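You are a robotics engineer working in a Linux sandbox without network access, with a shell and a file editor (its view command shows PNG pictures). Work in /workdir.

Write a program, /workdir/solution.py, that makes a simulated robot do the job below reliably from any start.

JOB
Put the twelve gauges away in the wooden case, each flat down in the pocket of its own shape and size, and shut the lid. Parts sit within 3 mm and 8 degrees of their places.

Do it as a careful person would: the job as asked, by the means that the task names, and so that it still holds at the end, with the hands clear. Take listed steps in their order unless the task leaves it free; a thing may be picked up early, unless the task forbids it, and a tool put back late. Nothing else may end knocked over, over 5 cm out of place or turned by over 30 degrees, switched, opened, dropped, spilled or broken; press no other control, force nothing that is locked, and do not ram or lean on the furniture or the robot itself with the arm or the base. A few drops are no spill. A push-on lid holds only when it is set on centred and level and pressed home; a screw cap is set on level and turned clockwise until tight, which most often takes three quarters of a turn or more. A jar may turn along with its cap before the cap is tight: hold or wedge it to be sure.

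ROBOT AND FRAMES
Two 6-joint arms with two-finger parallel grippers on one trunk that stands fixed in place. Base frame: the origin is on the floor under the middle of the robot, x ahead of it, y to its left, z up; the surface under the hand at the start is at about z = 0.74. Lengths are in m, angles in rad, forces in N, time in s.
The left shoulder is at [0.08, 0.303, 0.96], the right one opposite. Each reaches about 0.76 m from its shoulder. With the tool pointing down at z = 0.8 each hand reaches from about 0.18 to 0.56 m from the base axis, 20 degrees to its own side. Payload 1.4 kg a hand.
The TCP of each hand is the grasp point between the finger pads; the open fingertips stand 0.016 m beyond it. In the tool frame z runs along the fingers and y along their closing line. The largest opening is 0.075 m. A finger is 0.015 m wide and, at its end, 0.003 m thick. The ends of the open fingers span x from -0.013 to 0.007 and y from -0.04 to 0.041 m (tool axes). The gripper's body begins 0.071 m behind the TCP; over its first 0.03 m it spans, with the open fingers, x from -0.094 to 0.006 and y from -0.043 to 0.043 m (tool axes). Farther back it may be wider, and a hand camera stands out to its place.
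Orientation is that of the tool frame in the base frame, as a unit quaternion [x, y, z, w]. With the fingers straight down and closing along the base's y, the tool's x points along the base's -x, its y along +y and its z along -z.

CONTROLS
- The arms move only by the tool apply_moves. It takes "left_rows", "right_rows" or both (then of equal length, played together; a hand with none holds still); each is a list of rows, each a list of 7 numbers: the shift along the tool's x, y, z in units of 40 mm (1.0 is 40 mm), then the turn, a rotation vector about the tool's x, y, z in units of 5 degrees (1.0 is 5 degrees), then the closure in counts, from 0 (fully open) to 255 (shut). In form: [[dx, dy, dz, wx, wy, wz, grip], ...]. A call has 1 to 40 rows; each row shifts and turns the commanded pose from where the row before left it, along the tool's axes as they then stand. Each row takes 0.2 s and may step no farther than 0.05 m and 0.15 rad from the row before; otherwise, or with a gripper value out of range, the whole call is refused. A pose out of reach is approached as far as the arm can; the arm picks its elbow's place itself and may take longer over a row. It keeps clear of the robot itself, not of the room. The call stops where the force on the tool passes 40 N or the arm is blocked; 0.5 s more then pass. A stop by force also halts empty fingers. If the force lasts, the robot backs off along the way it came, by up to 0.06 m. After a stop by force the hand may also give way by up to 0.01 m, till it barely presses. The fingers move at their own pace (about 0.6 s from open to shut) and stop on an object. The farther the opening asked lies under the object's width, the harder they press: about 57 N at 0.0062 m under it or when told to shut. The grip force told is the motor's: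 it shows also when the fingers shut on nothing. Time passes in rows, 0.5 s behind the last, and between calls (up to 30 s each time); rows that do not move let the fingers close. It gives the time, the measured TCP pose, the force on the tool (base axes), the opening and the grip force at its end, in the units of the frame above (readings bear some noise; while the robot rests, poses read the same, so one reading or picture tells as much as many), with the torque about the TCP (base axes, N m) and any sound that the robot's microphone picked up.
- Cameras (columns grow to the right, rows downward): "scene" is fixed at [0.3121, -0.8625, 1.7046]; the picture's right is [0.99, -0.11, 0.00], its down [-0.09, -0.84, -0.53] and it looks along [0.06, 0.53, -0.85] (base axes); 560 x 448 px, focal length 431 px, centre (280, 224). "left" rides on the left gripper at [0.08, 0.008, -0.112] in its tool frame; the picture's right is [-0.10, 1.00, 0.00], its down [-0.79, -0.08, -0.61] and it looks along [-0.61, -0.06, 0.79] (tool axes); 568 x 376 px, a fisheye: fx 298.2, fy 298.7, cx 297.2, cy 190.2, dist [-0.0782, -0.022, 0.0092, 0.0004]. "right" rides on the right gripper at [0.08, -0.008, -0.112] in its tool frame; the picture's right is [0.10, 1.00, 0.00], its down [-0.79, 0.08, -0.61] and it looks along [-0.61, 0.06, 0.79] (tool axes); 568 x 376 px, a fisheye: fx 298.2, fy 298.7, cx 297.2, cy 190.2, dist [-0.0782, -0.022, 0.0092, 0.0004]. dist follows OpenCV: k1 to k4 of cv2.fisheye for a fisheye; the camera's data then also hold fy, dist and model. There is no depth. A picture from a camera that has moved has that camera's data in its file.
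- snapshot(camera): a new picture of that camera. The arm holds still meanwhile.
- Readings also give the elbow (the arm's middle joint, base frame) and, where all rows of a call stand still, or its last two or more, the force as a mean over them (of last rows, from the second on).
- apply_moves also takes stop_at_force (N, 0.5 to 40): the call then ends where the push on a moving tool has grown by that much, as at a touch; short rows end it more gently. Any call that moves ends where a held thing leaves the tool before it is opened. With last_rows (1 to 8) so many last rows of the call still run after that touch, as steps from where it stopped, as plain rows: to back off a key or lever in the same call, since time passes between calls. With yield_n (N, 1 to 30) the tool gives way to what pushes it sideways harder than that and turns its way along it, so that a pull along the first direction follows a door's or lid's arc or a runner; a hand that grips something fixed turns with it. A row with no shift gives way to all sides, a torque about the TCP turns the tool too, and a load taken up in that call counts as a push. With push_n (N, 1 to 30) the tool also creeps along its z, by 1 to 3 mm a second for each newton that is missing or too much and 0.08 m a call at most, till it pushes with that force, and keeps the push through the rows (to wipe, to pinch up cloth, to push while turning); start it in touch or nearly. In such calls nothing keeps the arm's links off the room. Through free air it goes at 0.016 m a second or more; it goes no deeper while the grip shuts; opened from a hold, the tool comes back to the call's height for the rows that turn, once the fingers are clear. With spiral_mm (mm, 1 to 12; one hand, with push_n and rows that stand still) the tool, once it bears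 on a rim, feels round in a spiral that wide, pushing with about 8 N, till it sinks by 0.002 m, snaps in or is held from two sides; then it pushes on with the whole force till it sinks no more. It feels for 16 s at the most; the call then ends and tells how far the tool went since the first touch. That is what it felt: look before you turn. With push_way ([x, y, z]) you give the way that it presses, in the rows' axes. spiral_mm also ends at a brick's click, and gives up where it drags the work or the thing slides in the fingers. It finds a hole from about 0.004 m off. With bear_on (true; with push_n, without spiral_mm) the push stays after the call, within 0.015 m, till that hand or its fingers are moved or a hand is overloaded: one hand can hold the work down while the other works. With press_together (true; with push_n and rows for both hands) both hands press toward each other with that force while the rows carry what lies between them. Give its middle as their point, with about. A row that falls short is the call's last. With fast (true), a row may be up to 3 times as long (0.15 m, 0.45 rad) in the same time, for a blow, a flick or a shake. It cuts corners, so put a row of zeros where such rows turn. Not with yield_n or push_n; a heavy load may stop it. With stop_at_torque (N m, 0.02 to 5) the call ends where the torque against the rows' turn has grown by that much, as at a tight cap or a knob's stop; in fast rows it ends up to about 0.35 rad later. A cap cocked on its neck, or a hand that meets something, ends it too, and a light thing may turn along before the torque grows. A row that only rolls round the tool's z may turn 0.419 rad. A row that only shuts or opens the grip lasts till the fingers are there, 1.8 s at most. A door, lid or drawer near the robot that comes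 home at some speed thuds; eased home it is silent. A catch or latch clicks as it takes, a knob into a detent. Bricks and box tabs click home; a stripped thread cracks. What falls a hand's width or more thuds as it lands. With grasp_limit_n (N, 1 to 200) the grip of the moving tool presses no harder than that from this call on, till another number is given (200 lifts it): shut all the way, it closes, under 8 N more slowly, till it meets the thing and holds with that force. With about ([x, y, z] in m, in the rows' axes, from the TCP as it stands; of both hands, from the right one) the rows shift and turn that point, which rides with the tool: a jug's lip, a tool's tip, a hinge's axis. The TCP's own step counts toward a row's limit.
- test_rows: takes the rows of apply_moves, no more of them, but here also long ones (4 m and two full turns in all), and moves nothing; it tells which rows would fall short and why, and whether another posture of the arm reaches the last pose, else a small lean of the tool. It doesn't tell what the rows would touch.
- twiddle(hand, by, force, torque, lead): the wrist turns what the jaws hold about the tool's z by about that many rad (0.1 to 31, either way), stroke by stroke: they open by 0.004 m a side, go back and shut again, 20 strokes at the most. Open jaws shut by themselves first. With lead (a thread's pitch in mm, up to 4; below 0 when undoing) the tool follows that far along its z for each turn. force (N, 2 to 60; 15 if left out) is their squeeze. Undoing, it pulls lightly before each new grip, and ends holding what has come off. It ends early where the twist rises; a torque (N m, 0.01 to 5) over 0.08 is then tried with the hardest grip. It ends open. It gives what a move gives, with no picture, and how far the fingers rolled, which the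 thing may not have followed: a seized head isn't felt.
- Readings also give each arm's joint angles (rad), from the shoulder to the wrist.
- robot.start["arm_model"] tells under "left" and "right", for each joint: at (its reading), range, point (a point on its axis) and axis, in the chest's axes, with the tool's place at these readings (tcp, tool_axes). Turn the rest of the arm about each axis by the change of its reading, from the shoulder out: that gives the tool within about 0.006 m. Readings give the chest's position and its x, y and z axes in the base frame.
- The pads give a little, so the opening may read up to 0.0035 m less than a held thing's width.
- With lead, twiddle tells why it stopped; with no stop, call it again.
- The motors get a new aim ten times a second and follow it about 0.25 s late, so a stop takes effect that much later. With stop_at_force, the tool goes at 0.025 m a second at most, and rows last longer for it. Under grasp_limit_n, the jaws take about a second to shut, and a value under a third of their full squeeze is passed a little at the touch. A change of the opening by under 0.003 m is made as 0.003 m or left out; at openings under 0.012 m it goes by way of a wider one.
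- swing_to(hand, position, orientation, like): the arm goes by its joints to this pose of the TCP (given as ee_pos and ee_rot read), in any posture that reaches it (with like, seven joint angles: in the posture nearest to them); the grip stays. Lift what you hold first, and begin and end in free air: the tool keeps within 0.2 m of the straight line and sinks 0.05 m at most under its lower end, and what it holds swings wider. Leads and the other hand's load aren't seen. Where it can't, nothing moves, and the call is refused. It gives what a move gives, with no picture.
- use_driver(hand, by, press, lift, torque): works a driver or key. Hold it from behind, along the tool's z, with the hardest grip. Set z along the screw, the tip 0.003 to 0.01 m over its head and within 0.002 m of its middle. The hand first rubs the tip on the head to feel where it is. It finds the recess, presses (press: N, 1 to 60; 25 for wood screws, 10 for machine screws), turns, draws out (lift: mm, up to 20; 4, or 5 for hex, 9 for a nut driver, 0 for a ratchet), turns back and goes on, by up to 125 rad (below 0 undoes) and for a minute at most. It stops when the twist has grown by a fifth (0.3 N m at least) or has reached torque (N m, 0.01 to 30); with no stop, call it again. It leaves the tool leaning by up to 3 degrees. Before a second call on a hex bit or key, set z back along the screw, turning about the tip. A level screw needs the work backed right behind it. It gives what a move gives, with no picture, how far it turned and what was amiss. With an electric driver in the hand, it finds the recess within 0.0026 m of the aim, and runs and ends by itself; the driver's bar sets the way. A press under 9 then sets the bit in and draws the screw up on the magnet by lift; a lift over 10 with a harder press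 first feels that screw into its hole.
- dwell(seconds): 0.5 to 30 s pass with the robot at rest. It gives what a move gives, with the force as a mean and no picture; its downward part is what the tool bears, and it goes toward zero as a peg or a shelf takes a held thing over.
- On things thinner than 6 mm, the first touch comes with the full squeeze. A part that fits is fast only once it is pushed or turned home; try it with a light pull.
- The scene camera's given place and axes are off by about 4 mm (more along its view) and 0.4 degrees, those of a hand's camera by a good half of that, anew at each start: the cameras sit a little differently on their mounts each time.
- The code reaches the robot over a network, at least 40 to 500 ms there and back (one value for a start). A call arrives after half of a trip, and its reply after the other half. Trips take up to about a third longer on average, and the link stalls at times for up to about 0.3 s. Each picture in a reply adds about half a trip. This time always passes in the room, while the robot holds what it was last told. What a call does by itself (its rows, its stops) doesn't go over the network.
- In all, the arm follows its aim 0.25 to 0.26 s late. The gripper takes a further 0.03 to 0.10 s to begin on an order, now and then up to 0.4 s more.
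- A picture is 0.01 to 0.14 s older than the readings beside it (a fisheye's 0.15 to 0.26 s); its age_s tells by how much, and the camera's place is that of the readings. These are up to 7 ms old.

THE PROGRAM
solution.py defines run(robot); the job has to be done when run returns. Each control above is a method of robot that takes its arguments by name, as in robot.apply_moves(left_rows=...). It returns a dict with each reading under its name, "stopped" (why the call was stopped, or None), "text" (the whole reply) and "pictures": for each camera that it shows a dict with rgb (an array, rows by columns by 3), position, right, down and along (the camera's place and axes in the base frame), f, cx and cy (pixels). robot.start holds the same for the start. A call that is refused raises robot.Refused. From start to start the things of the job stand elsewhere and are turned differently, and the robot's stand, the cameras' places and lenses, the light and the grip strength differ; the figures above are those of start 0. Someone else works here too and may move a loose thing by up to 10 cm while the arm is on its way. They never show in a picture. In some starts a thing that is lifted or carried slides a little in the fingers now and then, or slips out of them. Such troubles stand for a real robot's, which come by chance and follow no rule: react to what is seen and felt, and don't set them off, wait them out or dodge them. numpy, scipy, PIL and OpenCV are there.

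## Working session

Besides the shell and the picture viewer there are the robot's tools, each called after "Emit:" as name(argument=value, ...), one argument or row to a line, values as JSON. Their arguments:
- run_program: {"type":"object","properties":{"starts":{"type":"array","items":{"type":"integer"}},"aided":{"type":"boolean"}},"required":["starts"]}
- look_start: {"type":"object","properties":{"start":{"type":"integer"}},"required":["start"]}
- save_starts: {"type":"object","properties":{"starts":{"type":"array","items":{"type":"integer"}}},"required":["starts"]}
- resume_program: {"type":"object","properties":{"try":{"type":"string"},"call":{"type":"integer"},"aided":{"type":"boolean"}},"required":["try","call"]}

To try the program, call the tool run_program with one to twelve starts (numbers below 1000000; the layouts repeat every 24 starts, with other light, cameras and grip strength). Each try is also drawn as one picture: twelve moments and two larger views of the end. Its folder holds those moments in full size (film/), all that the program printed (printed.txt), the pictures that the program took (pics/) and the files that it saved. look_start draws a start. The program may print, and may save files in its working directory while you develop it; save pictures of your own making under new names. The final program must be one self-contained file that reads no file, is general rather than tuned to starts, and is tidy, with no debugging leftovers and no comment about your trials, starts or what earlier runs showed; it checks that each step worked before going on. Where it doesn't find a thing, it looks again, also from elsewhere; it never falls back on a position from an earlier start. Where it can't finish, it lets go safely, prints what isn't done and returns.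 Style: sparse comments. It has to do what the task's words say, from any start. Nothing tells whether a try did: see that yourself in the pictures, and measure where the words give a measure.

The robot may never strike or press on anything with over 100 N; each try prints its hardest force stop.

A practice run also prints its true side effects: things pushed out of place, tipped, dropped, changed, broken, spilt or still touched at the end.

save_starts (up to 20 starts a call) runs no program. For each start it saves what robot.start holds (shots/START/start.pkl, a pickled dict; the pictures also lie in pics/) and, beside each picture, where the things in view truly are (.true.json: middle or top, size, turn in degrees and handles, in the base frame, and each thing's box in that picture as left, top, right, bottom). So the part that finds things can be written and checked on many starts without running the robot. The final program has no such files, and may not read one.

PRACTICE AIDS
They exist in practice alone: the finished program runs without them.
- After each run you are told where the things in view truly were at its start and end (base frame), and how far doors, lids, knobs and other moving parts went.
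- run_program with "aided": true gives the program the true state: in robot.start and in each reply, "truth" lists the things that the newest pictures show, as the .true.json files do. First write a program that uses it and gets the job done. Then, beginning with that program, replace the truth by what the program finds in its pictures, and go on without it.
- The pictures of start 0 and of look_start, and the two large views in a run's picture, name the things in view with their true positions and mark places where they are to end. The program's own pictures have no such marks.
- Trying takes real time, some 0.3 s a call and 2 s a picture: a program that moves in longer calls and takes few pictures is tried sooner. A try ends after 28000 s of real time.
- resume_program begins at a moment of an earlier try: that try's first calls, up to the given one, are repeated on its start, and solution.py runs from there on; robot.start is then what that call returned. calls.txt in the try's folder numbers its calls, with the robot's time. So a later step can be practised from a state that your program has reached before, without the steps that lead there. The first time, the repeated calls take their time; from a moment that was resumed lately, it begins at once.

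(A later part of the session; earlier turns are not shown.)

View /workdir/runs/030_start312/film.png

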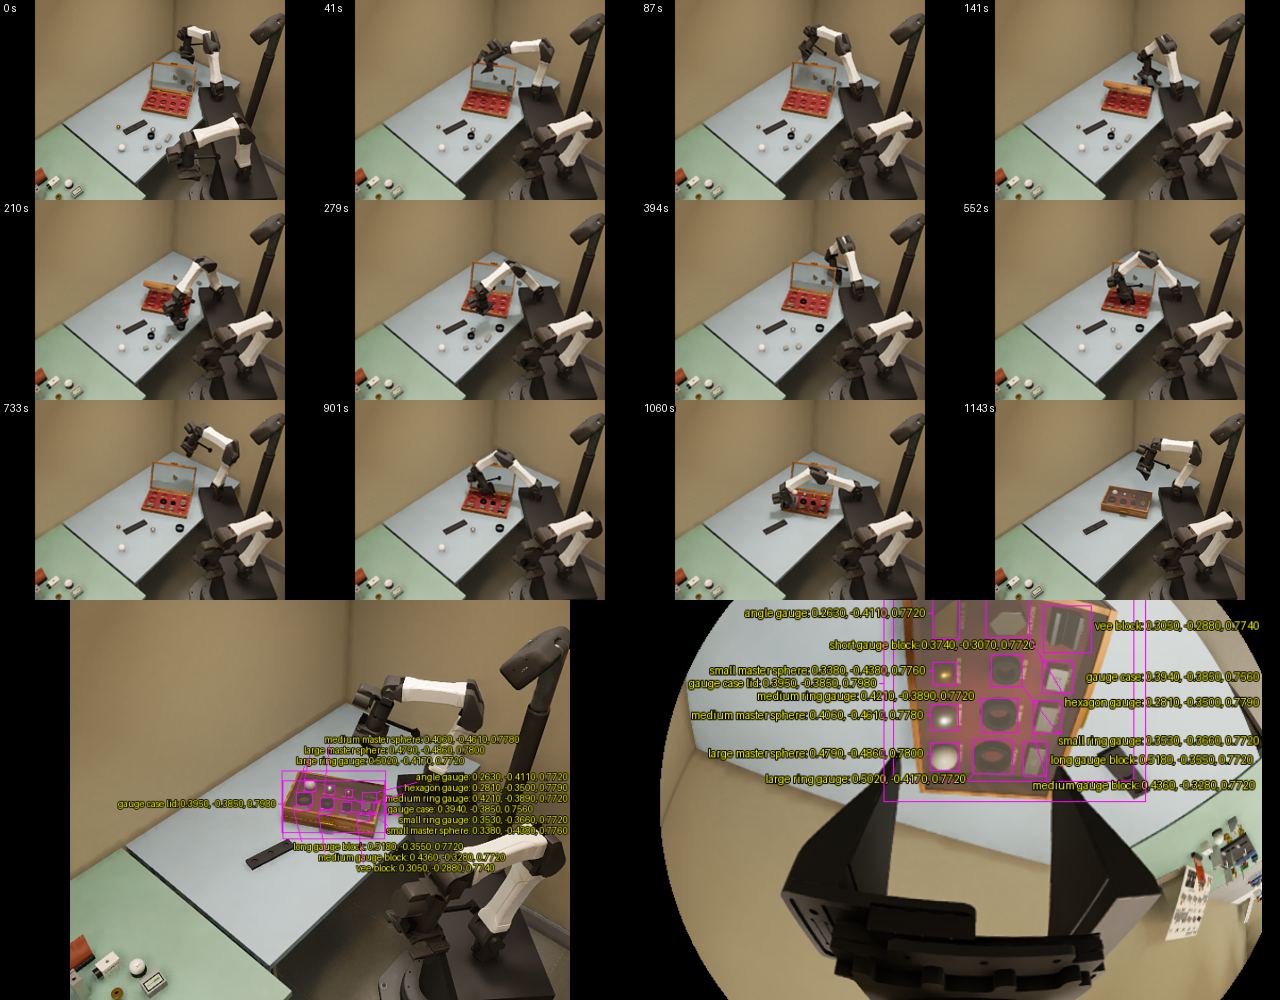

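```bash
cd /workdir && sed -n 1675,2105p solution.py
```

```text
# ---------------------------------------------------------------- handling gauges

UP = np.array([0.0, 0.0, 1.0])
GRASP_TOLERANCE = np.array([0.003, 0.003, 0.002, 0.03, 0.04, 0.04])
SPHERE_TOLERANCE = np.array([0.003, 0.003, 0.0017, 0.1, 0.1, 0.1])


@functools.cache
def grasps(gauge):
    """Tool poses in the gauge's frame, their widths and their risks; those of a column are alike by symmetry."""
    count, sphere = {1: 2, 2: 4}.get(gauge.turns, gauge.turns), gauge.shape == "ball"
    # Tilt and bank in degrees; millimetres by which the grasp is shallower than usual, off the middle, and lower.
    if sphere:
        styles = [grid(np.arange(-36, 57, 4), (-25, 0, 25), 0, 0, 0), grid((-12, 12), 0, 4, 0, 0),
                  grid(np.arange(48, 61, 2), (-12, 0, 12), (2, 5), 0, 0)]
    else:
        styles = [grid(np.arange(-36, 57, 4), 0, 0, 0, 0), grid((44, 48, 52, 54, 56), 0, 4, 0, 0),
                  grid((-40, -36, -30), 0, 2, 0 if gauge.bore else (7, 14), (0, 9)),
                  grid((48, 52, 56), 0, 2, () if gauge.bore else (-7, -12), 0),
                  grid(58, 0, 2, () if gauge.bore else (-9, -12, -15), -3)]
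    yaws = np.radians(np.c_[:count] * 360 / count + 30 * (count == 6))
    tilt, bank, short, off, low = np.hstack(styles)
    lifts = np.where(sphere, gauge.radius, 0.0215 - (short * np.cos(np.radians(tilt)) + low) / 1000)
    tools = (flat(gauge.balance, 0, 0, yaws) @ shift(off / 1000, 0, lifts)
             @ aim(0, np.radians(tilt), np.radians(bank)) @ up(-short / 1000))
    widths = np.ptp(np.c_[-np.sin(yaws), np.cos(yaws)] @ gauge.outline.T, axis=1, keepdims=True).round(4)
    widths, risks = np.broadcast_arrays(widths, (short / 4) ** 2 + np.abs(off) / 7 + np.abs(low) / 18)
    shape = (-1, 1) if sphere else (gauge.turns, -1)
    return tools.reshape(*shape, 4, 4), widths.reshape(shape), risks.reshape(shape)


def toppled_grasps(gauge, pose):
    """The frame about whose y a toppled gauge is to be turned; then tool poses and width along and across that axis."""
    axes = np.vstack([np.eye(3), -np.eye(3)])
    top = axes[np.argmax(axes @ pose[2, :3])]
    level = [axis for axis in axes if not axis @ top and not (axis[0] and gauge.turns == 1)]
    pivot = max(level, key=lambda axis: np.cross(top, axis) @ [0.3, 0, 1])
    frame = shift(gauge.balance, 0, gauge.height / 2)
    frame[:3, :3] = np.c_[np.cross(pivot, top), pivot, top]
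    holds = aim(*grid([0, np.pi], np.radians(np.arange(-36, 57, 4))))
    sizes = np.ptp(gauge_hull(gauge) @ frame[:3, :3], axis=0)
    return frame, *[(frame @ holds, sizes[1]), (frame @ rot(2, np.pi / 2) @ holds, sizes[0])][:len(level) // 2]


def pose_costs(arm, tools, before, solids, opening):
    """How awkward each tool pose is to take, coming from a pose before it; infinite where it cannot be done."""
    q, earlier = inverse(arm.base, tools), inverse(arm.base, before)
    possible = arm.reaches(q) & arm.reaches(earlier, 0.03)
    costs, opening = np.full(possible.shape, np.inf), np.broadcast_to(np.minimum(opening, WIDE), possible.shape)
    for width in np.unique(opening[possible]):
        some, space = possible & (opening == width), Space(arm, solids, width)
        gap = np.minimum(space.clearance(q[some]), space.clearance(earlier[some]) + 0.004)
        costs[some] = np.where(gap > 0, 4 * np.exp(-gap.clip(0) / 0.003), np.inf)
    low, high = arm.limits
    strain = np.exp(-np.minimum(q - low, high - q).clip(0) / 0.08).sum(-1)
    sight = np.linspace(carry(tools, PINCH[None]), carry(before, LENS[None]), 12)[..., 0, :]
    hidden = np.clip(1 - TRUNK[0].distance(sight).min(0) / 0.01, 0, 1)
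    return costs + strain + 5 * hidden + 0.3 * q[..., 4] ** 2 + 0.1 * q[..., 5] ** 2


def under_beam(pose):
    return TRUNK[0].distance(pose[:3, 3]) < 0.055


def grasp_costs(arm, gauge, pose, solids, spare=0.018, thinning=1):
    tools, widths, risks = (array[::thinning if gauge.bore else 1] for array in grasps(gauge))
    tools = pose @ tools
    before = tools @ up(-0.02) if under_beam(pose) else up(0.02) @ tools
    costs = risks + pose_costs(arm, tools, before, solids, widths + spare)
    return costs + (lean_of(tools @ rot(1, -0.1)) / (0.65 if gauge.shape == "ball" else 0.52)) ** 2


def pocket_costs(arm, gauge, case, solids, thinning=1):
    body = Solid(up(-0.006 * (gauge.shape == "ball")) @ case, CASE_BOX)
    return grasp_costs(arm, gauge, case @ gauge.seat, [body] + solids[1:], 0.009, thinning)


def laid(gauge, poses):
    """The poses, moved up or down till the gauge just touches the table."""
    return up(TABLE - carry(poses, gauge_hull(gauge))[..., 2].min(-1)) @ poses


def clamped(gauge, in_hand, grasp):
    """Where shut jaws leave a gauge: in their middle, square to the pads."""
    middle = up(gauge.height / 2)
    centred = in_hand @ middle
    centred[1, 3] = 0
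    centred[:3, :3] = cv2.Rodrigues(np.cross((in_hand @ grasp)[:3, 1], [0, 1, 0]))[0] @ in_hand[:3, :3]
    return centred @ inv(middle)


def plausible(heights, low, high):
    return 1 / (1 + ((heights - heights.clip(low, high)) / 0.001) ** 2) ** 2


class Hands:
    def __init__(self, scene):
        self.scene, self.belief, self.arms = scene, scene.belief, list(scene.arms.values())
        self.arm, self.kind = self.arms[0], None

    def space(self, arm, but=()):
        held = self.scene.held
        load = load_balls(held, self.belief.value["gauge"]) if held and arm is self.arm else None
        return Space(arm, self.scene.solids(but), arm.asked_opening or arm.opening, load, arm.other.q)

    def park(self, *arms):
        for arm in arms or (self.arm, self.arm.other):
            if np.abs(arm.q - PARKED[arm.side]).max() > 0.1:
                arm.travel(self.space(arm), PARKED[arm.side])

    def go(self, arm, pose, pace=1.0):
        self.park(arm.other)
        self.arm = arm
        arm.travel(self.space(arm), arm.solve(pose), pace)

    def viewpoints(self, arm, spots):
        """Poses to look from, how well each shows the spots, and how much it shows of the case."""
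        swing, out, height, tilt, turn = grid(np.arange(-1.2, 1.1, 0.3), [0.22, 0.32, 0.42, 0.52, 0.62], [0.9, 1.04],
                                              [-0.2, 0.15, 0.5, 0.85], [-1.5, 0, 1.5])
        q = inverse(arm.base, flat(*arm.base[:2, 3], 0, arm.side * swing) @ shift(out, 0, height)
                    @ aim(0, tilt) @ rot(2, turn))
        q = q[arm.reaches(q, -0.03)]
        q = q[self.space(arm).headroom(q) > MARGIN + 0.003]
        picture, case, lid = self.scene.open_view[arm.name], self.scene.case_hulls(), self.scene.lid_hulls()
        pockets = carry(self.scene.case, np.array([gauge.seat[:3, 3] for gauge in GAUGES]))[:, :2]
        for pose in forward(arm.base, RANDOM.permutation(q)[:90]):
            picture.pose = pose @ self.belief.value[arm.camera]
            inside = (inv(self.belief.pose("lid")) @ picture.pose)[2, 3] < 0.03
            yield (arm, pose, view_quality(picture, picture.without(case), spots),
                   view_quality(picture, picture.without(lid), pockets).mean() * (1 if inside else 0.3))

    def look_from(self, arm, pose, opening=WIDE):
        arm.asked_opening = opening
        self.go(arm, pose)
        picture = self.scene.look(arm.name)
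        self.scene.survey(picture)
        return picture

    def look_at(self, spot):
        """A picture of a spot from above, taken from another side each time."""
        yaw, tilt, back = grid(np.arange(-6, 7) * 0.4, np.arange(-2, 4) * 0.25, [0.1, 0.14, 0.2])
        tools = shift(*spot[:2], self.scene.level(spot)) @ aim(yaw, tilt) @ shift(0.02, 0, -back)
        costs = np.array([pose_costs(arm, tools, up(-0.02) @ tools, self.scene.solids(), WIDE) + (arm is not self.arm)
                          for arm in self.arms]) + 4 * tilt ** 2 + 15 * back + RANDOM.uniform(0, 4, len(tools))
        if costs.min() == np.inf:
            return self.scene.look("scene")
        side, index = np.unravel_index(costs.argmin(), costs.shape)
        return self.look_from(self.arms[side], tools[index])

    def find_lost(self, gauge, spots):
        scene = self.scene
        for spot in spots:
            pose = scene.seek(self.look_at(spot), gauge, spot)
            if pose is not None:
                scene.adopt(gauge, pose)
                return

    def search(self):
        """Look for missing gauges where they were lost, all over the table, and on the case."""
        scene = self.scene
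        for gauge, place in list(scene.lost.items()):
            self.find_lost(gauge, [place] * 2)
        self.search_table()
        for gauge in scene.lost.keys() - scene.certain:
            hunches = [scene.lying[gauge][:3, 3]] if gauge in scene.lying else []
            self.find_lost(gauge, [*hunches, *carry(scene.case, np.outer([-0.1, 0, 0.1], [1, 0, 0]))])

    def search_table(self):
        """Look at the parts of the table not yet seen well, the most telling view first."""
        scene = self.scene

        def settled():
            return scene.certain.issuperset(scene.unseated)

        if settled() and all(scene.calibrated(view) for view in scene.open_view.values()):
            return
        self.park()
        scene.survey(scene.look("scene"))
        cells = np.zeros(scene.covered.shape, bool)
        cells[::3, ::3] = True
        cells &= (inset(scene.table, FLOOR) > 0.02) & (norm(np.abs(FLOOR) - SHOULDER[:2]) < 0.74)
        views = [view for arm in self.arms for view in self.viewpoints(arm, FLOOR[cells])]
        for arm in self.arms:
            for view in sorted((view for view in views if view[0] is arm), key=lambda view: -view[3])[:3]:
                if not scene.calibrated(scene.open_view[arm.name]):
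                    self.look_from(*view[:2])
        for _ in range(12):
            gains = [np.maximum(quality.clip(0, 0.7) - scene.covered[cells], 0).sum() * min(1, 0.6 + of_case)
                     * (1 if arm is self.arm else 0.6) for arm, _, quality, of_case in views]
            if settled() or max(gains, default=0) < 8:
                return
            self.look_from(*views.pop(np.argmax(gains))[:2])

    def way_out(self, arm, tool, distance, but=()):
        """The shift by which the tool best leaves a pose, or comes to it."""
        back = -tool[:3, 2]
        ways = np.array([UP, back + UP, back, back - 0.35 * UP, [1, 0, 0.6]])
        ways = distance * unit(ways - np.outer(ways @ tool[:3, 1], tool[:3, 1]))
        q = inverse(arm.base, shift(*ways.T) @ tool)
        gaps = Space(arm, self.scene.solids(but), arm.asked_opening or arm.opening).clearance(q)
        ease = arm.reaches(q, 0.03) + 0.03 * np.minimum(q[:, 2], 0.7)
        return ways[np.argmax(np.minimum(gaps, 0.012) + ease - 0.0005 * np.arange(len(ways)))]

    def close_in(self, arm, target, away, observe, tolerance=GRASP_TOLERANCE):
        """Bring the open hand to a target that each new picture pins down better."""
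        goal = target()
        for attempt in range(6):
            if norm((arm.pose - arm.aimed)[:3, 3]) > 0.02:
                raise Trouble("something holds the hand up")
            arm.approach(goal, unit(away) * (0.014 if attempt else 0.03), pace=0.07)
            observe(self.scene.look(arm.name))
            miss = to_vector(inv(arm.pose) @ target())
            if np.all(np.abs(miss) < tolerance):
                return
            goal = arm.aimed @ from_vector(miss * min(0.85, 0.008 / norm(miss[:3])))
        if np.any(np.abs(miss) > 2 * tolerance):
            raise Trouble("the hand does not get to its place")

    def supposed(self, gauge):
        """Where a gauge is taken to lie: one that seems just out of reach may well be a little nearer."""
        pose, fixtures = self.scene.lying[gauge], self.scene.solids(GAUGES)[3:]
        outward = (pose[:3, 3] - SHOULDER * np.sign(pose[:3, 3])) * [1, 1, 0]
        for step in (0, 0.006, 0.012, 0.018) if norm(outward) > 0.66 else ():
            nearer = shift(*-step * unit(outward)) @ pose
            if any(grasp_costs(arm, gauge, nearer, fixtures).min() < np.inf for arm in self.arms):
                return nearer
        return pose

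    def pick(self, arm, gauge, kind):
        row = np.argmin(grasp_costs(arm, gauge, self.supposed(gauge), self.scene.solids([gauge]))[:, kind])
        self.take(arm, gauge, *(array[row, kind] for array in grasps(gauge)[:2]))
        self.kind = kind

    def take(self, arm, gauge, grasp, width):
        scene, belief, planned, self.kind = self.scene, self.belief, self.scene.lying[gauge], None
        arm.asked_opening = narrow = min(WIDE, width + 0.02)
        tool = self.supposed(gauge) @ grasp
        away = self.way_out(arm, tool, 0.03 + gauge.height / 2, [gauge])
        above = shift(*away) @ tool
        roomy = Space(arm, scene.solids([gauge]), WIDE).clearance(arm.solve(above[None]))[0] > 0.014
        picture = self.look_from(arm, above, WIDE if roomy else narrow)
        found = scene.lying.get(gauge)
        if found is None or norm((found - planned)[:3, 3]) > 0.015:
            scene.distrust(planned[:3, 3], 0.15)
            raise Trouble(f"the {gauge.name} is not where it was")
        turn = wrap(yaw_of(found) - yaw_of(planned), 2 * np.pi / gauge.turns) * (not gauge.round)
        if abs(turn) > 0.2:
            raise Trouble(f"the {gauge.name} is turned another way")
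        found = shift(*(found - planned)[:3, 3]) @ planned @ rot(2, turn)
        belief.put("gauge", found, scene.leeway(gauge, found, picture))
        if not scene.track_gauge(picture, gauge):
            scene.lose(gauge, gauge.middle(found))
            raise Trouble(f"the {gauge.name} is not to be seen")
        arm.asked_opening = narrow
        try:
            self.close_in(arm, lambda: belief.pose("gauge") @ grasp, away, lambda view: scene.track_gauge(view, gauge),
                          SPHERE_TOLERANCE if gauge.shape == "ball" else GRASP_TOLERANCE)
        except Trouble:
            scene.forget(gauge, found[:3, 3])
            scene.adopt(gauge, shift(*(belief.pose("gauge") - found)[:2, 3], 0) @ found)
            raise
        arm.jaws(0)
        if not -0.0036 < arm.opening - width < 0.002:
            scene.lose(gauge, gauge.middle(found))
            raise Trouble(f"the grip on the {gauge.name} is not its width")
        spread = [0.001, 0.001, 0.0012] + [0.015 * (gauge.shape != "ball")] * 2 + [0.012 * (not gauge.round)]
        belief.put("gauge", clamped(gauge, inv(arm.pose) @ belief.pose("gauge"), grasp), spread, arm.name)
        scene.held = gauge
        scene.forget(gauge, found[:3, 3])
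        arm.exert(gauge.weight * UP)
        arm.follow(arm.solve([up(0.002 if under_beam(found) else 0.008) @ arm.pose, shift(*away) @ arm.pose]), 0.3)
        self.check_grip()

    def check_grip(self):
        if self.arm.opening < 0.015:
            raise Trouble(f"the {self.scene.held.name} has slipped out")

    def look_at_load(self):
        self.check_grip()
        return self.scene.look(self.arm.name)

    def carry_to(self, pose, costs, height):
        """Take the held gauge over a place; gives that place, turned to suit the hand."""
        gauge, in_hand = self.scene.held, self.belief.value["gauge"]
        planned = grasps(gauge)[0][np.argmin(costs[:, self.kind]), self.kind]
        if gauge.shape == "ball":
            in_hand = shift(*((in_hand - inv(planned)) @ up(gauge.radius))[:3, 3]) @ inv(planned)
            self.belief.put("gauge", in_hand, [0.0015] * 3 + [0] * 3, self.arm.name)
        turn = yaw_of(planned @ in_hand)
        pose = pose @ rot(2, turn - wrap(turn, 2 * np.pi / gauge.turns))
        self.go(self.arm, self.holding(pose, height), 0.35 if gauge.shape == "ball" else 0.7)
        return pose

    def holding(self, pose, height=0.0):
        """The tool pose that has the held gauge at some height over a place."""
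        return up(height) @ pose @ inv(self.belief.value["gauge"])

    def lower(self, goal, beyond=0.0):
        self.arm.approach(goal, 0.012 * UP, beyond)

    def let_go(self):
        arm, gauge = self.arm, self.scene.held
        self.scene.held = None
        arm.exert()
        arm.slide(arm.pose, 0.1)
        arm.jaws(arm.opening + 0.009)
        arm.slide(shift(*self.way_out(arm, arm.pose, 0.028 + gauge.height / 2, [gauge])) @ arm.pose, 0.25)

    def set_down(self, spot):
        scene, arm, gauge = self.scene, self.arm, self.scene.held
        spot = self.carry_to(spot, grasp_costs(arm, gauge, spot, scene.solids(), 0.009), 0.022)
        scene.survey(self.look_at_load())
        if min(solid.distance((spot @ up(0.01))[:3, 3]) for solid in scene.solids()) < gauge.radius + 0.004:
            raise Trouble("the place on the table is taken")
        self.lower(self.holding(spot), 0.004)
        self.look_at_load()
        if self.belief.pose("gauge")[2, 3] > TABLE + 0.001:
            arm.slide(up(-0.006) @ arm.aimed, 0.05)
        reached = self.belief.pose("gauge")
        scene.remember(gauge, flat(*reached[:2, 3], TABLE, yaw_of(reached)))
        self.let_go()

    def landing_costs(self, arm, gauge, landings, holds, width):
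        tools = landings[:, None] @ holds
        return pose_costs(arm, tools, up(0.02) @ tools, self.scene.solids([gauge]), width + 0.009)

    def lay_down(self, landing):
        """Leave the held gauge on the table in any attitude; it will have to be looked for."""
        gauge = self.scene.held
        self.go(self.arm, self.holding(landing, 0.022), 0.7)
        self.look_at_load()
        self.lower(self.holding(landing), 0.002)
        self.let_go()
        self.scene.lose(gauge, gauge.middle(landing))

    def unload(self, spots):
        gauge, pose = self.scene.held, self.belief.pose("gauge")
        landings = laid(gauge, spots @ shift(*-gauge.middle(pose)) @ pose)
        costs = self.landing_costs(self.arm, gauge, landings, inv(pose) @ self.arm.pose, self.arm.opening)
        self.lay_down(landings[costs.argmin()])

    def turn_over(self, gauge, spots):
        """Give a toppled gauge most of a quarter turn toward its foot, or else bring it where that can be done."""
        pose = self.scene.lying[gauge]
        frame, *pinches = toppled_grasps(gauge, pose)
        turned, carried = (laid(gauge, spots @ rot(1, turn) @ inv(frame)) for turn in (1.2, 0))

        def costs_at(poses, pinch):
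            return np.array([self.landing_costs(arm, gauge, poses, pinch[0], pinch[1] + 0.009) for arm in self.arms])

        turning = costs_at(turned, pinches[0])
        carrying = [costs_at(carried, pinch) for pinch in pinches]
        onward = (carrying[0] + turning.min(1, keepdims=True)).min((0, 2), keepdims=True).clip(0, 20) + 8
        options = [(turning, turned, pinches[0])]
        options += [(costs + onward, carried, pinch) for costs, pinch in zip(carrying, pinches)]
        options = [(costs + costs_at(pose[None], pinch), landings, *pinch) for costs, landings, pinch in options]
        costs, landings, holds, width = min(options, key=lambda option: option[0].min())
        if costs.min() == np.inf:
            raise Trouble(f"the {gauge.name} cannot be turned over")
        side, landing, hold = np.unravel_index(costs.argmin(), costs.shape)
        self.take(self.arms[side], gauge, holds[hold], width)
        self.lay_down(landings[landing])

    def insert(self):
        scene, arm, gauge = self.scene, self.arm, self.scene.held
        costs = pocket_costs(arm, gauge, scene.case, scene.solids())
        seat = inv(scene.case) @ self.carry_to(scene.case @ gauge.seat, costs, gauge.depth + 0.02)
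        self.look_at_load()
        for _ in range(2):
            self.lower(self.holding(scene.case @ seat, gauge.depth + 0.006))
            self.look_at_load()
            if self.seek_pocket(seat):
                scene.seated.add(gauge)
                self.let_go()
                place = (scene.case @ seat)[:3, 3]
                if (scene.sits_in_pocket(scene.look(arm.name), gauge)
                        or scene.sits_in_pocket(self.look_at(place), gauge)):
                    return
                scene.lose(gauge, place)
                break
        raise Trouble(f"the {gauge.name} does not go into its pocket")

    def press_down(self, floor):
        """Push the held gauge down for as long as it gives way; returns how far the command has gone."""
        height, pushed = np.inf, 0.0
        while pushed < 0.025 and floor < self.belief.pose("gauge")[2, 3] < height - 0.0008:
            height, pushed = self.belief.pose("gauge")[2, 3], pushed + 0.009
            self.arm.push_on(up(-0.009))
        return pushed

    def seek_pocket(self, seat):
        """Lower the held gauge till it sinks in. Each landing on the edge tells how far off it has been judged."""
        scene, arm, gauge = self.scene, self.arm, self.scene.held
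        sight = unit(self.belief.relative(arm.camera, "gauge")[0][:3, 3])
        errors = 0.002 * RANDOM.standard_t(3, (500, 1)) * sight + 0.0005 * RANDOM.standard_t(3, (500, 3))
        odds, sphere = np.ones(len(errors)), gauge.shape == "ball"
        goal = arm.aimed @ inv(arm.pose) @ self.holding(scene.case @ seat, gauge.depth)
        for attempt in range(5):
            self.lower(goal, 0.005)
            touched = self.belief.pose("gauge")
            pushed = 0.005 + self.press_down(RIM + seat[2, 3] + (0.005 if sphere else 0.001))
            skid = (self.belief.pose("gauge") - touched)[:3, 3]
            self.check_grip()
            scene.track_case(scene.snap(arm.name))
            place = scene.case @ seat
            miss = to_vector(inv(place) @ self.belief.pose("gauge"))
            landed = miss[:3] - errors
            propped = carry(arm.pose, FINGERTIP)[:, 2].min() < RIM + INSERT + 0.002
            fits = np.where(norm(landed[:, :2]) < 1.3 * PLAY, 0.8, 0.05)
            sunk = odds * fits * plausible(landed[:, 2], 0, 0.005 if propped else 0.002)
            odds = sunk + odds * (1 - fits) * plausible(landed[:, 2], gauge.depth - 0.002, gauge.depth)
            rolls_in = sphere and norm(miss[:3] / [0.005, 0.005, 0.012]) < 1
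            if rolls_in or sunk.sum() > (0.8 - 0.12 * attempt) * odds.sum():
                return True
            likeliest = errors[np.argmax((norm(errors[:, None, :2] - errors[:, :2]) < PLAY) @ odds)]
            miss[:3] -= likeliest + 0.8 * skid @ place[:3, :3]
            goal = place @ from_vector(-miss * [0.8, 0.8, 0, 0.3, 0.3, 0.7]) @ inv(place) @ up(pushed) @ arm.aimed
        return False

    def back_off(self):
        """Open the hand and take it clear of whatever it is near."""
        arm = self.arm
        arm.exert()
        arm.hold_here()
        if arm.opening > arm.asked_opening + 0.004:
            arm.jaws(arm.opening + 0.014)
        if self.space(arm).headroom(arm.q[None])[0] < 0.011:
            arm.slide(shift(*self.way_out(arm, arm.pose, 0.035)) @ arm.pose)


# ---------------------------------------------------------------- the lid
```

```bash
cd /workdir && cat src/e_scene.py
```

```text
# ---------------------------------------------------------------- what is where

@dataclass(eq=False)
class Find:
    """Something on the table, with the evidence for each gauge that it may be."""
    votes: dict
    poses: dict
    weight: float = 0.0
    sharpest: float = 0.0

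    @property
    def best(self):
        return max(self.votes, key=self.votes.get)

    @property
    def place(self):
        return self.poses[self.best][:3, 3]

    def add(self, matches, weight):
        for match in {match.gauge: match for match in reversed(matches)}.values():
            self.votes[match.gauge] = self.votes.get(match.gauge, 0) + weight * match.score
            if weight > 0.7 * self.sharpest or match.gauge not in self.poses:
                self.poses[match.gauge] = match.pose
        self.weight += weight
        self.sharpest = max(0.8 * self.sharpest, weight)


class Scene:
    def __init__(self, robot):
        self.robot = robot
        self.belief = Belief()
        self.arms = {name: Arm(robot, name, self.belief) for name in SIDES}
        self.arms["left"].other, self.arms["right"].other = self.arms["right"], self.arms["left"]
        self.mounts, self.finger_fits = {}, dict.fromkeys(SIDES, 0)
        self.finds, self.lying, self.certain, self.seated, self.held = [], {}, set(), set(), None
        self.lost, self.fallen = {}, {}
        self.table_votes, self.covered = np.zeros((2, *FLOOR.shape[:2]))
        self.table, self.open_view = None, {}
        pictures = robot.start["pictures"]
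        self.belief.put("scene camera", camera_pose(pictures["scene"]), [0.003, 0.003, 0.006, 0.005, 0.005, 0.005])
        for name, arm in self.arms.items():
            self.mounts[name] = inv(forward(arm.nominal, arm.reading)) @ camera_pose(pictures[name])
            self.belief.put(arm.camera, self.mounts[name], [0.0014, 0.0014, 0.0028, 0.004, 0.004, 0.004], name)
        for name in ("case", "room"):
            self.belief.put(name, np.eye(4), np.zeros(6))
        self.belief.put("lid", lid_frame(LID_OPEN), [0, 0, 0, 0.04, 0, 0], "case")

    @property
    def case(self):
        return self.belief.pose("case")

    @property
    def lid_angle(self):
        lid = self.belief.value["lid"]
        return np.arctan2(lid[1, 2], lid[1, 1])

    @property
    def unseated(self):
        return [gauge for gauge in GAUGES if gauge not in self.seated]

    def poses(self, case):
        return self.lying | {gauge: case @ gauge.seat for gauge in GAUGES if gauge in self.seated}

    def solids(self, but=(), case=None, lid_angle=None):
        """The obstacles as they are, or as they would be with the case or its lid moved."""
        case = self.case if case is None else case
        lowered = up(INSERT * any(gauge in self.fallen for gauge in but)) @ case
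        return [*case_solids(lowered, self.lid_angle if lid_angle is None else lid_angle), self.walls()] + [
            Solid(pose, gauge.box, gauge.round) for gauge, pose in self.poses(case).items() if gauge not in but]

    def gauge_hulls(self, but=()):
        poses = self.poses(self.case) | ({self.held: self.belief.pose("gauge")} if self.held else {})
        return [carry(pose, gauge_hull(gauge)) for gauge, pose in poses.items() if gauge not in but]

    def lid_hulls(self):
        return list(carry(self.belief.pose("lid"), np.array(lid_hulls())))

    def case_hulls(self):
        tiles = [corners((x - 0.055, y - 0.0525, -0.032), (x + 0.055, y + 0.0525, 0))
                 for x in (-0.11, 0, 0.11) for y in (-0.0525, 0.0525)]
        return list(carry(self.case, np.array(tiles))) + self.lid_hulls()

    def snap(self, camera):
        if camera in self.arms:
            self.arms[camera].settle()
        return self.develop(camera, self.robot.snapshot(camera=camera)["pictures"][camera])

    def develop(self, camera, data):
        picture = Picture(camera + " camera", data)
        hulls = []
        for name, arm in self.arms.items():
            if name == camera:
                self.belief.read(name, inverse(arm.nominal, picture.pose @ inv(self.mounts[name])))
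                if arm.opening > WIDE - 0.0005 and self.finger_fits[name] < 2:
                    self.track_fingers(picture, arm)
                hulls += [carry(arm.pose, part) for part in hand_hulls(arm.side, arm.opening)]
            else:
                hulls += [at + size * BALL for at, size in zip(*arm_balls(arm.base, arm.q, arm.opening))]
        if camera == "scene":
            hulls += [solid.corners() for solid in TRUNK]
        picture.pose = self.belief.pose(picture.camera)
        picture.clear = picture.without(hulls)
        picture.balance()
        if camera in self.arms and (camera not in self.open_view or self.arms[camera].opening > WIDE - 0.002):
            self.open_view[camera] = copy.copy(picture)
        return picture

    def expect(self, picture, name):
        T, H = self.belief.relative(name, picture.camera)
        return T, H @ self.belief.P @ H.T

    def calibrated(self, picture):
        return np.trace(self.expect(picture, "case")[1][3:, 3:]) < 0.03 ** 2

    def accept(self, picture, name, fit, slack=np.zeros((6, 6))):
        H = self.belief.relative(name, picture.camera)[1]
        room = self.belief.pose("room")
        self.belief.correct(fit.root @ H, fit.evidence, np.eye(6) + fit.root @ slack @ fit.root.T)
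        picture.pose = self.belief.pose(picture.camera)
        drift = self.belief.pose("room") @ inv(room)
        for poses in [self.lying, self.fallen] + [find.poses for find in self.finds]:
            poses.update({gauge: drift @ pose for gauge, pose in poses.items()})

    def track_fingers(self, picture, arm):
        edges = open_hand_edges(arm.side)
        fit = fit_edges(picture, picture.clear, lambda eye: edges, *self.expect(picture, arm.name), (18, 10, 6, 3, 2))
        if fit.share > 0.8:
            self.accept(picture, arm.name, fit)
            self.finger_fits[arm.name] += 1

    def fit_case(self, picture, doubt=np.zeros(6)):
        T, prior = self.expect(picture, "case")
        prior = prior + np.diag(doubt ** 2)
        mask = picture.without(self.gauge_hulls() + self.lid_hulls())
        fit = fit_edges(picture, mask, case_edges, T, prior, (8, 4, 2.5, 2))
        if fit.share < 0.7 and fit.visible > 30:
            votes = felt_votes(picture, picture.clear)
            count = 16 if doubt.any() else 4
            firsts = np.random.default_rng(0).multivariate_normal(np.zeros(6), prior, count)
            for first in firsts * np.minimum(np.c_[:count] / 2, 1):
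                rough = fit_felt(picture, votes, T, prior, first)
                again = fit_edges(picture, picture.clear, case_edges, T, prior, (8, 6, 4, 2.5, 2), rough)
                fit = max(fit, again, key=lambda f: f.matched * f.share)
                if fit.share > 0.7:
                    break
        return fit

    def track_case(self, picture):
        fit = self.fit_case(picture)
        good = fit.matched > 35 and fit.share > 0.5
        if not good and fit.visible > 150:
            fit = self.fit_case(picture, on_table(0.04, 0.15))
            good = fit.matched > 100 and fit.share > 0.55
            self.belief.loosen("case", on_table(0.04, 0.15) * good)
        if good:
            self.accept(picture, "case", fit)
        return good

    def find_case(self, pictures):
        guess = guess_case(sum(seen_from_above(p, felt_votes(p, p.clear), RIM) for p in pictures))
        scores = []
        for pose in (guess, guess @ rot(2, np.pi)):
            self.belief.put("case", pose, on_table(0.03, 0.15))
            scores.append(sum(self.fit_case(picture).matched for picture in pictures))
        self.belief.put("case", guess @ rot(2, np.pi * np.argmax(scores)), on_table(0.03, 0.15))
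        self.belief.put("room", np.eye(4), np.zeros(6), "case")
        self.belief.attach("room", None)
        return any([self.track_case(picture) for picture in pictures])

    def track_lid(self, picture, doubt=0.0):
        """Measure the lid's angle, which may have changed by up to `doubt`."""
        T, prior = self.expect(picture, "lid")
        count, angle = int(30 + 300 * min(doubt, 0.8)), self.lid_angle
        firsts = 1.3 * RANDOM.multivariate_normal(np.zeros(6), prior, count)
        firsts[:, 3] += angle - np.linspace(max(angle - doubt, 0), min(angle + doubt, LID_OPEN), count)
        prior[3, 3] += doubt ** 2
        model = functools.partial(lid_edges, (inv(self.case @ lid_frame(0)) @ picture.pose)[:3, 3])
        fit = functools.partial(fit_edges, picture, picture.clear, model, T, prior)

        def merit(found):
            overswing = max(abs(angle - found.deviation[3] - LID_OPEN / 2) - LID_OPEN / 2 - 0.02, 0)
            surprise = found.deviation @ np.linalg.solve(prior + 1e-12 * np.eye(6), found.deviation)
            return found.score - 500 * overswing - 2 * surprise

        rough = sorted((fit((6,), first) for first in firsts), key=merit)
        best = max((fit((4, 2.5, 2), first) for first in [np.zeros(6)] + [f.deviation for f in rough[-8:]]), key=merit)
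        good = best.matched > 25 and best.share > 0.35
        if good:
            self.belief.loosen("lid", [0, 0, 0, doubt, 0, 0])
            self.accept(picture, "lid", best, np.diag(np.square([0.001] * 3 + [0.006] * 3)))
        return good

    def level(self, point):
        """The height of what a thing at this place lies on."""
        if inset(rectangle(0.33, 0.21), carry(inv(self.case), point[None])[0]) < 0:
            return TABLE
        return RIM + (INSERT if self.lid_angle > 0.3 else LID_BOX[1][2])

    def gauge_fitter(self, picture, gauge, pose):
        eye, level = picture.pose[:3, 3], self.level(gauge.middle(pose))
        hulls = self.gauge_hulls([gauge, REST]) + (self.case_hulls() if level == TABLE else self.lid_hulls())
        mask = picture.without([hull for hull in hulls if norm(hull - eye).min() < norm(pose[:3, 3] - eye)
                                and hull[:, 2].max() > pose[2, 3] + 0.005 and not self.held])
        sunk = level + 0.001 if TABLE < level > pose[2, 3] + 0.003 else 0
        return functools.partial(fit_edges, picture, mask, functools.partial(edges_above, gauge, pose, sunk),
                                 inv(picture.pose) @ pose)

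    def track_gauge(self, picture, gauge):
        """Fit a gauge where it is expected or, failing that, some strides away."""
        pose, prior = self.belief.pose("gauge"), self.expect(picture, "gauge")[1]
        fit = self.gauge_fitter(picture, gauge, pose)
        best, doubt = fit(prior, (5, 3, 2, 1.5)), 0
        count = int(np.clip(np.sqrt(np.trace(prior[:3, :3])) / 0.0015, 2, 6))
        strides, lead = np.c_[0.0045 * pose[:2, :3], np.zeros((2, 3))], 0.15
        steps = grid(*[range(-count, count + 1)] * 2)
        if self.held:
            strides, steps, lead = np.array([[*-0.004 * pose[2, :3], 0, 0, 0]]), grid(range(4)), 0.3
        if best.share < 1 - lead:
            wider = (2 + count) * strides.T @ strides
            firsts = np.column_stack(steps) @ strides
            rough = sorted((fit(prior + wider, (6,), first) for first in firsts), key=by_score)
            far = max((fit(prior + wider, (4, 2, 1.5), f.deviation) for f in rough[-5:]), key=by_score)
            if far.share > best.share + lead and far.score > best.score:
                best, doubt = far, wider
        good = best.share > 0.5 and best.matched > 5
        if good:
            self.belief.loosen("gauge", doubt)
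            sight = (inv(pose) @ picture.pose)[:3, 3]
            slack = np.diag(np.square([0.0002] * 3 + [0.025, 0.025, 0.012]))
            slack[:3, :3] += 0.02 ** 2 * np.outer(sight, sight)
            self.accept(picture, "gauge", best, slack)
        return good

    def sits_in_pocket(self, picture, gauge):
        self.belief.put("gauge", gauge.seat, on_table(0.001, 0.02 * (not gauge.round), 0.0004), "case")
        prior = self.expect(picture, "gauge")[1]
        fit = self.gauge_fitter(picture, gauge, self.case @ gauge.seat)(prior, (5, 3, 2, 1.5))
        log('  SITS', gauge.name, '%.2f %d' % (fit.share, fit.visible), fit.deviation * 1e3, true_offset(gauge, gauge.seat))
        return fit.share > 0.52

    def leeway(self, gauge, pose, picture):
        """Covariance of a lying gauge's pose: on the open table it lies flat, which helps little in a low view."""
        beside_case = Solid(self.case, CASE_BOX).distance(gauge.middle(pose)) < gauge.radius
        free = beside_case or self.level(gauge.middle(pose)) > TABLE
        sight = picture.pose[:3, 3] - gauge.middle(pose)
        ranging = np.r_[0.003 * sight[:2] / max(sight[2], 0.04), np.zeros(4)]
        rise = 0.005 if free else 0.003 * (gauge.shape == "ball" and pose[2, 3] > TABLE + 0.004)
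        rise = np.clip(norm(ranging) - 0.003, rise, 0.005)
        spin = 0.1 * (not gauge.round or pose[2, 2] < 0.5)
        turns = np.array([0.15 * free, 0.15 * free, spin]) * (gauge.shape != "ball")
        root = adjoint(inv(pose) @ shift(*gauge.middle(pose))) @ np.c_[np.diag([0.004, 0.004, rise, *turns]), ranging]
        return root @ root.T

    def seek(self, picture, gauge, spot):
        """Look around a spot for a dropped gauge, which may lie anyhow."""
        may_perch = gauge.shape == "ball" and REST in self.lying
        hulls = self.gauge_hulls([gauge] + [REST] * may_perch) + self.lid_hulls() * int(self.lid_angle > 0.3)
        finishes = finish_maps(picture).clip(0, 0.3) - felt_map(picture)
        evidence = gauge_evidence(picture, picture.without(hulls), finishes)
        start = shift(*spot[:2], self.level(spot))
        near_case = Solid(self.case, CASE_BOX).distance(start[:3, 3]) < 0.06
        reach = int(min(0.11 * picture.focal[0] / norm((picture.pose - start)[:3, 3]), 135))
        loose = np.float32([(layer + cv2.dilate(layer, disc(3))) / 2 + 0.15 * (layer != 0) for layer in evidence])
        matches = [match_gauge(picture, loose, gauge, start @ pose, reach) for pose in attitudes(gauge, near_case)]
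        found = []
        for match in sorted(matches, key=by_score)[-20:]:
            middle = gauge.middle(match.pose)
            moved, perch = (picture.ground(picture.pixels(middle[None])[0], middle[2] - start[2, 3] + level)
                            for level in (self.level(middle), TABLE + REST.height))
            if may_perch and on_rest(self.lying[REST], perch):
                moved = perch
            pose = match_gauge(picture, loose, gauge, shift(*moved - middle) @ match.pose, 5).pose
            fit = self.gauge_fitter(picture, gauge, pose)(2 * self.leeway(gauge, pose, picture), (7, 5, 3, 2, 1.5))
            match = match_gauge(picture, evidence, gauge, pose @ from_vector(fit.deviation), 1)
            match.score *= fit.share + 0.15 * (match.pose[2, 2] > 0.99)
            log('    seek %.2f %.2f %.5f' % (fit.share, match.share, match.score), match.pose[2, :3], gauge.middle(match.pose) * 1e3)
            if fit.share > 0.55 and fit.share * match.share > 0.17:
                found.append(match)
        return max(found, key=by_score).pose if found else None

    def adopt(self, gauge, pose):
        """Take note of how a dropped gauge has been found to lie."""
        self.forget(gauge, pose[:3, 3])
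        off = inv(self.case @ gauge.seat) @ pose
        turn = wrap(yaw_of(off), 2 * np.pi / gauge.turns) * (not gauge.round)
        if norm(off[:2, 3]) < 0.003 and off[2, 3] < 0.004 and off[2, 2] > 0.995 and abs(turn) < 0.1:
            self.seated.add(gauge)
        elif pose[2, 2] > 0.995 and pose[2, 3] < TABLE + 0.004:
            self.remember(gauge, flat(*pose[:2, 3], TABLE, yaw_of(pose)))
        else:
            self.lying[gauge] = self.fallen[gauge] = pose
            self.certain.add(gauge)

    def lose(self, gauge, place):
        self.forget(gauge, place)
        self.seated.discard(gauge)
        self.lost[gauge] = place
        self.distrust(place, 1.0 if gauge.round else 0.3)

    def look(self, camera):
        picture = self.snap(camera)
        self.track_case(picture)
        if self.held and self.belief.parent["gauge"] == camera:
            self.belief.loosen("gauge", [0.0003, 0.0003, 0.0005] + [0.003] * 3)
            self.track_gauge(picture, self.held)
        return picture

    def map_table(self, picture, mask):
        smooth = cv2.blur(picture.rgb, (3, 3))
        votes = np.where(is_table(smooth), smooth[..., 2] > 0.7 * TABLE_COLOUR[2], -0.7) * mask
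        eye = picture.pose[:3, 3]
        steep = norm(FLOOR - eye[:2]) < 2 * (eye[2] - TABLE)
        self.table_votes += seen_from_above(picture, votes.astype(np.float32), TABLE) * steep
        region = cv2.morphologyEx((self.table_votes > 0.3).astype(np.uint8), cv2.MORPH_OPEN, disc(3))
        labels = cv2.connectedComponents(region)[1]
        beside_case = labels[(norm(FLOOR - self.case[:2, 3]) < 0.25) & (labels > 0)]
        if len(beside_case):
            hull = cv2.convexHull(FLOOR[np.isin(labels, beside_case)].astype(np.float32))
            self.table = cv2.approxPolyDP(hull, 0.005, True)[:, 0].astype(float)

    def walls(self):
        """Walls may stand just beyond the table and the robot's own space."""
        around = [pose[:2, 3] + polygon(0.06, 6) for pose in self.lying.values()]
        floor = np.vstack([self.table, corners((-0.25, -0.42), (0.35, 0.42)), *around]).astype(np.float32)
        return Walls(widened(cv2.convexHull(floor)[:, 0].astype(float), 0.06))

    def survey(self, picture):
        """Bring the list of things on the table up to date with a picture."""
        picture.pose = self.belief.pose(picture.camera)
        if not self.calibrated(picture):
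            return
        mask = picture.without(self.case_hulls() + self.gauge_hulls(self.lying.keys() - self.fallen.keys()))
        self.map_table(picture, mask)
        quality = view_quality(picture, mask, FLOOR.reshape(-1, 2))
        self.covered = np.maximum(self.covered, quality.reshape(self.covered.shape))
        busy = (picture.edges[0] > 0.9) & mask
        rows, columns = np.nonzero(busy)
        self.finds = [find for find in self.finds if not seen_bare(picture, mask, busy, find)]
        busy[rows, columns] = inset(self.table, picture.ground(np.c_[columns, rows], TABLE)) > 0.012
        wanted = [gauge for gauge in (*GAUGES, REST) if gauge not in {*self.seated, *self.fallen, self.held}]
        for matches in recognise(picture, gauge_evidence(picture, mask, finish_maps(picture)), busy, wanted):
            best = matches[0]
            near = [find for find in self.finds if (find.best is REST) == (best.gauge is REST)
                    and norm(find.place[:2] - best.pose[:2, 3]) < max(0.024, best.gauge.radius)]
            if not near:
                self.finds.append(Find({}, {}))
            elif best.gauge is REST and best.share < 0.6:
                continue
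            shape = silhouette(picture, best.gauge, best.pose)
            visible = mask[shape].sum() / (shape.sum() + 1)
            weight = best.share * visible ** 4 / max(norm((picture.pose - best.pose)[:3, 3]), 0.15) * picture.focal[0]
            (near or self.finds)[-1].add(matches, weight / 1000)
        self.name_finds(wanted)

    def name_finds(self, wanted):
        votes = np.array([[find.votes.get(gauge, 0) / (find.weight + 0.1) for gauge in wanted] for find in self.finds])
        self.lying, self.certain = dict(self.fallen), set(self.fallen)
        for row, column in zip(*linear_sum_assignment(votes.reshape(-1, len(wanted)), True)):
            if votes[row, column] > 0.7 * votes[row].max():
                self.lying[wanted[column]] = self.finds[row].poses[wanted[column]]
                if self.finds[row].weight > 0.35:
                    self.certain.add(wanted[column])

    def remember(self, gauge, pose):
        self.finds.append(Find({gauge: 1.0}, {gauge: pose}, 1.0, 1.0))
        self.lying[gauge] = pose
        self.certain.add(gauge)

    def forget(self, gauge, place):
        self.finds = [find for find in self.finds if find.best is REST or norm((find.place - place)[:2]) > 0.024]
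        for known in (self.lying, self.fallen, self.lost):
            known.pop(gauge, None)
        self.certain.discard(gauge)

    def distrust(self, place, radius):
        self.covered[norm(FLOOR - place[:2]) < radius] = 0


def view_quality(picture, mask, spots):
    """From 0 to 1: how well a gauge at each spot on the table would show."""
    points = raised(spots, TABLE + 0.012)
    sight = picture.pose[:3, 3] - points
    scale = picture.focal[0] / norm(sight)
    u, v = np.clip(picture.pixels(points), 0, np.array(mask.shape[::-1]) - 1).astype(int).T
    room = cv2.distanceTransform(mask, cv2.DIST_L2, 3)[v, u] / scale
    return np.clip(room / 0.015 - 0.6, 0, 1) * np.clip(scale * unit(sight)[:, 2] / 700, 0, 1)


def seen_bare(picture, mask, busy, find):
    shape = cv2.dilate(silhouette(picture, find.best, find.poses[find.best]).astype(np.uint8), disc(3)) > 0
    return shape.sum() > 250 and mask[shape].mean() > 0.85 and busy[shape].sum() < 0.5 * np.sqrt(shape.sum())
```

```bash
cd /workdir && ls runs/030_start312/pics | grep png | tr '\n' ' '; echo; cat runs/030_start312/pics/$(ls runs/030_start312/pics | grep json | sed -n 50p); echo; cat dv.py; sed -n 114,204p solution.py
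```

```text
000_left.png 000_right.png 000_scene.png 006_scene.png 010_right.png 015_right.png 019_right.png 024_right.png 028_right.png 032_right.png 037_right.png 041_right.png 045_right.png 049_right.png 053_right.png 064_scene.png 066_right.png 069_scene.png 073_right.png 076_right.png 080_right.png 085_right.png 094_right.png 098_right.png 101_right.png 108_right.png 111_right.png 120_right.png 124_right.png 135_scene.png 137_right.png 141_right.png 144_right.png 153_right.png 156_right.png 160_right.png 166_right.png 170_right.png 174_right.png 180_right.png 184_right.png 187_right.png 194_right.png 197_right.png 201_right.png 207_right.png 210_right.png 213_right.png 220_right.png 223_right.png 228_right.png 234_right.png 238_right.png 243_right.png 246_right.png 249_right.png 254_right.png 258_right.png 262_right.png 268_right.png 272_right.png 275_right.png 281_right.png 285_right.png 291_right.png 297_right.png 304_right.png 308_right.png 314_right.png 321_right.png 325_right.png 328_right.png 332_right.png 338_right.png 341_right.png 345_right.png 351_right.png 358_right.png 364_right.png 373_right.png 378_right.png 382_right.png 385_right.png 388_right.png 395_right.png 398_right.png 402_right.png 407_right.png 412_right.png 415_right.png 421_right.png 424_right.png 434_right.png 437_right.png 442_right.png 445_right.png 449_right.png 455_right.png 458_right.png 461_right.png 464_right.png 470_right.png 474_right.png 477_right.png 482_right.png 485_right.png 488_right.png 493_right.png 496_right.png 500_right.png 505_right.png 509_right.png 512_right.png 515_right.png 521_right.png 524_right.png 529_right.png 534_right.png 537_right.png 540_right.png 543_right.png 548_right.png 551_right.png 555_right.png 562_right.png 565_right.png 568_right.png 578_scene.png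 580_right.png 583_right.png 586_right.png 594_scene.png 597_right.png 
{"position": [0.3854, -0.3127, 0.9324], "right": [0.2726, 0.962, 0.0125], "down": [0.8745, -0.2533, 0.4136], "along": [0.4011, -0.1018, -0.9103], "f": 298.2, "cx": 297.2, "cy": 190.2, "fy": 298.7, "dist": [-0.0782, -0.022, 0.0092, 0.0004], "model": "fisheye", "age_s": 0.22}
import os;os.environ['OPENBLAS_NUM_THREADS']='1'
from lib import *;from mont import mont
import pickle,glob,sys,time
cv2.setNumThreads(1);np.set_printoptions(linewidth=200,suppress=True,precision=1)
BY={g.name:g for g in GAUGES}
try: BY[REST.name]=REST
except NameError: pass
class R: pass
def load(run,k):
    """scene state just before picture k of a run, and the picture"""
    d=pickle.load(open(f'runs/{run}/st/{k:03d}.pkl','rb'));r=R();r.start=pickle.load(open(f'runs/{run}/calls.pkl','rb'))[2];S=Scene(r)
    vars(S.belief).update(d['belief'])
    for n,a in S.arms.items(): vars(a).update(d['arms'][n])
    S.lying={BY[n]:p for n,p in d['lying'].items()};S.seated={BY[n] for n in d['seated']};S.held=BY.get(d['held']);S.finger_fits=d['ff'];S.table=d['table'];S.d=d
    if 'finds' in d: S.table_votes=d['tv'].astype(float);S.finds=[Find({BY[n]:v for n,v in a.items()},{BY[n]:v for n,v in b.items()},w,h) for a,b,w,h in d['finds']]
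    return S,S.develop(d['cam'],d['data'])
def tpose(d,g):
    t=d['truth'].get(g.name);return t and flat(*t['centre'][:2],t['centre'][2]-g.height/2,np.radians(t['yaw'])*(not g.round))
def crop(p,P,g,half=70,z=4,draw=True,gamma=.6):
    c=p.pixels((P@up(g.height/2))[None,:3,3])[0];M=np.array([[z,0,z*(half-c[0])],[0,z,z*(half-c[1])]])
    im=cv2.warpAffine((255*(p.rgb.clip(0,255)/255)**gamma).astype(np.uint8),M,(int(2*half*z),)*2,flags=cv2.INTER_CUBIC)[...,::-1].copy()
    if draw:
        for q in p.pixels(carry(P,gauge_edges(g,(inv(P)@p.pose)[:3,3])[:,:3])): cv2.circle(im,np.round(M@[*q,1]).astype(int),1,(0,255,0),-1)
    return im
def npics(run): return len(glob.glob(f'runs/{run}/st/*.pkl'))
if __name__=='__main__':
    ims=[]
    for a in sys.argv[1:]:
        if '_' in a: run=a;continue
        S,p=load(run,int(a));im=p.rgb.clip(0,255).astype(np.uint8)[...,::-1].copy();cv2.putText(im,run+' '+a,(4,14),0,.45,(0,255,255));ims.append(im)
    mont(ims,min(3,len(ims)),'v/m.png')
# ---------------------------------------------------------------- the things

TABLE = 0.74
RIM = TABLE + 0.032
INSERT = -0.003
POCKET_DEPTH = 0.009
PLAY = 0.001
BEVEL = 0.0002
CASE_BOX = (-0.165, -0.105, -0.032), (0.165, 0.105, 0.0)
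LID_BOX = (-0.165, -0.212, 0.0), (0.165, -0.002, 0.040)
TAB_BOX = (-0.025, -0.229, 0.011), (0.025, -0.212, 0.017)
LID_OPEN = np.radians(112)


def lid_frame(angle):
    return shift(0, 0.107, 0) @ rot(0, -np.asarray(angle))


@dataclass(frozen=True, eq=False)
class Gauge:
    """Its frame lies in the middle of its foot; `turns` counts the ways it fits its pocket."""
    name: str
    shape: str
    finish: str
    outline: np.ndarray
    height: float
    pocket: tuple
    turns: int
    bore: float = 0.0
    balance: float = 0.0

    @property
    def round(self):
        return self.shape in ("ring", "ball")

    @property
    def radius(self):
        return norm(self.outline).max()

    @property
    def box(self):
        return (*self.outline.min(0), 0.0), (*self.outline.max(0), self.height)

    @property
    def weight(self):
        area = cv2.contourArea(self.outline.astype(np.float32)) - np.pi * self.bore ** 2
        volume = area * self.height * {"ball": 0.67, "vee": 0.87}.get(self.shape, 1)
        return 9.81 * volume * (3900 if self.finish == "white" else 7900)

    @property
    def depth(self):
        return 0.245 * self.height if self.shape == "ball" else POCKET_DEPTH

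    @property
    def seat(self):
        return shift(*self.pocket, INSERT - self.depth)

    def middle(self, pose):
        return (pose @ up(self.height / 2))[..., :3, 3]


def block(name, length, pocket):
    return Gauge(name + " gauge block", "prism", "steel", rectangle(length, 0.024), 0.024, pocket, 2)


def ring(name, outer, inner, pocket):
    return Gauge(name + " ring gauge", "ring", "black", polygon(outer / 2, 24), 0.024, pocket, 24, inner / 2)


def ball(name, finish, size, pocket):
    return Gauge(name + " master sphere", "ball", finish, polygon(size / 2, 24), size, pocket, 24)


WEDGE = np.array([[-0.026, -0.012], [0.026, -0.012], [0.002, 0.012], [-0.026, 0.012]])
GAUGES = (
    block("long", 0.058, (-0.108, -0.068)),
    block("medium", 0.04267, (-0.022, -0.068)),
    block("short", 0.032, (0.045, -0.068)),
    Gauge("vee block", "vee", "black", rectangle(0.044, 0.032), 0.028, (0.116, -0.064), 2),
    ring("large", 0.058, 0.04267, (-0.112, -0.005)),
    ring("medium", 0.047, 0.030, (-0.026, -0.005)),
    ring("small", 0.036, 0.020, (0.046, -0.005)),
    Gauge("hexagon gauge", "prism", "steel", polygon(0.02078, 6, np.pi / 6), 0.024, (0.116, 0.0), 6),
    Gauge("angle gauge", "prism", "brass", WEDGE, 0.024, (0.116, 0.066), 1, balance=-0.007),
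    ball("large", "white", 0.04267, (-0.112, 0.068)),
    ball("medium", "steel", 0.035, (-0.036, 0.068)),
    ball("small", "brass", 0.028, (0.036, 0.068)),
)
REST = Gauge("sphere rest", "prism", "black", rectangle(0.17, 0.044), 0.012, None, 2)
```

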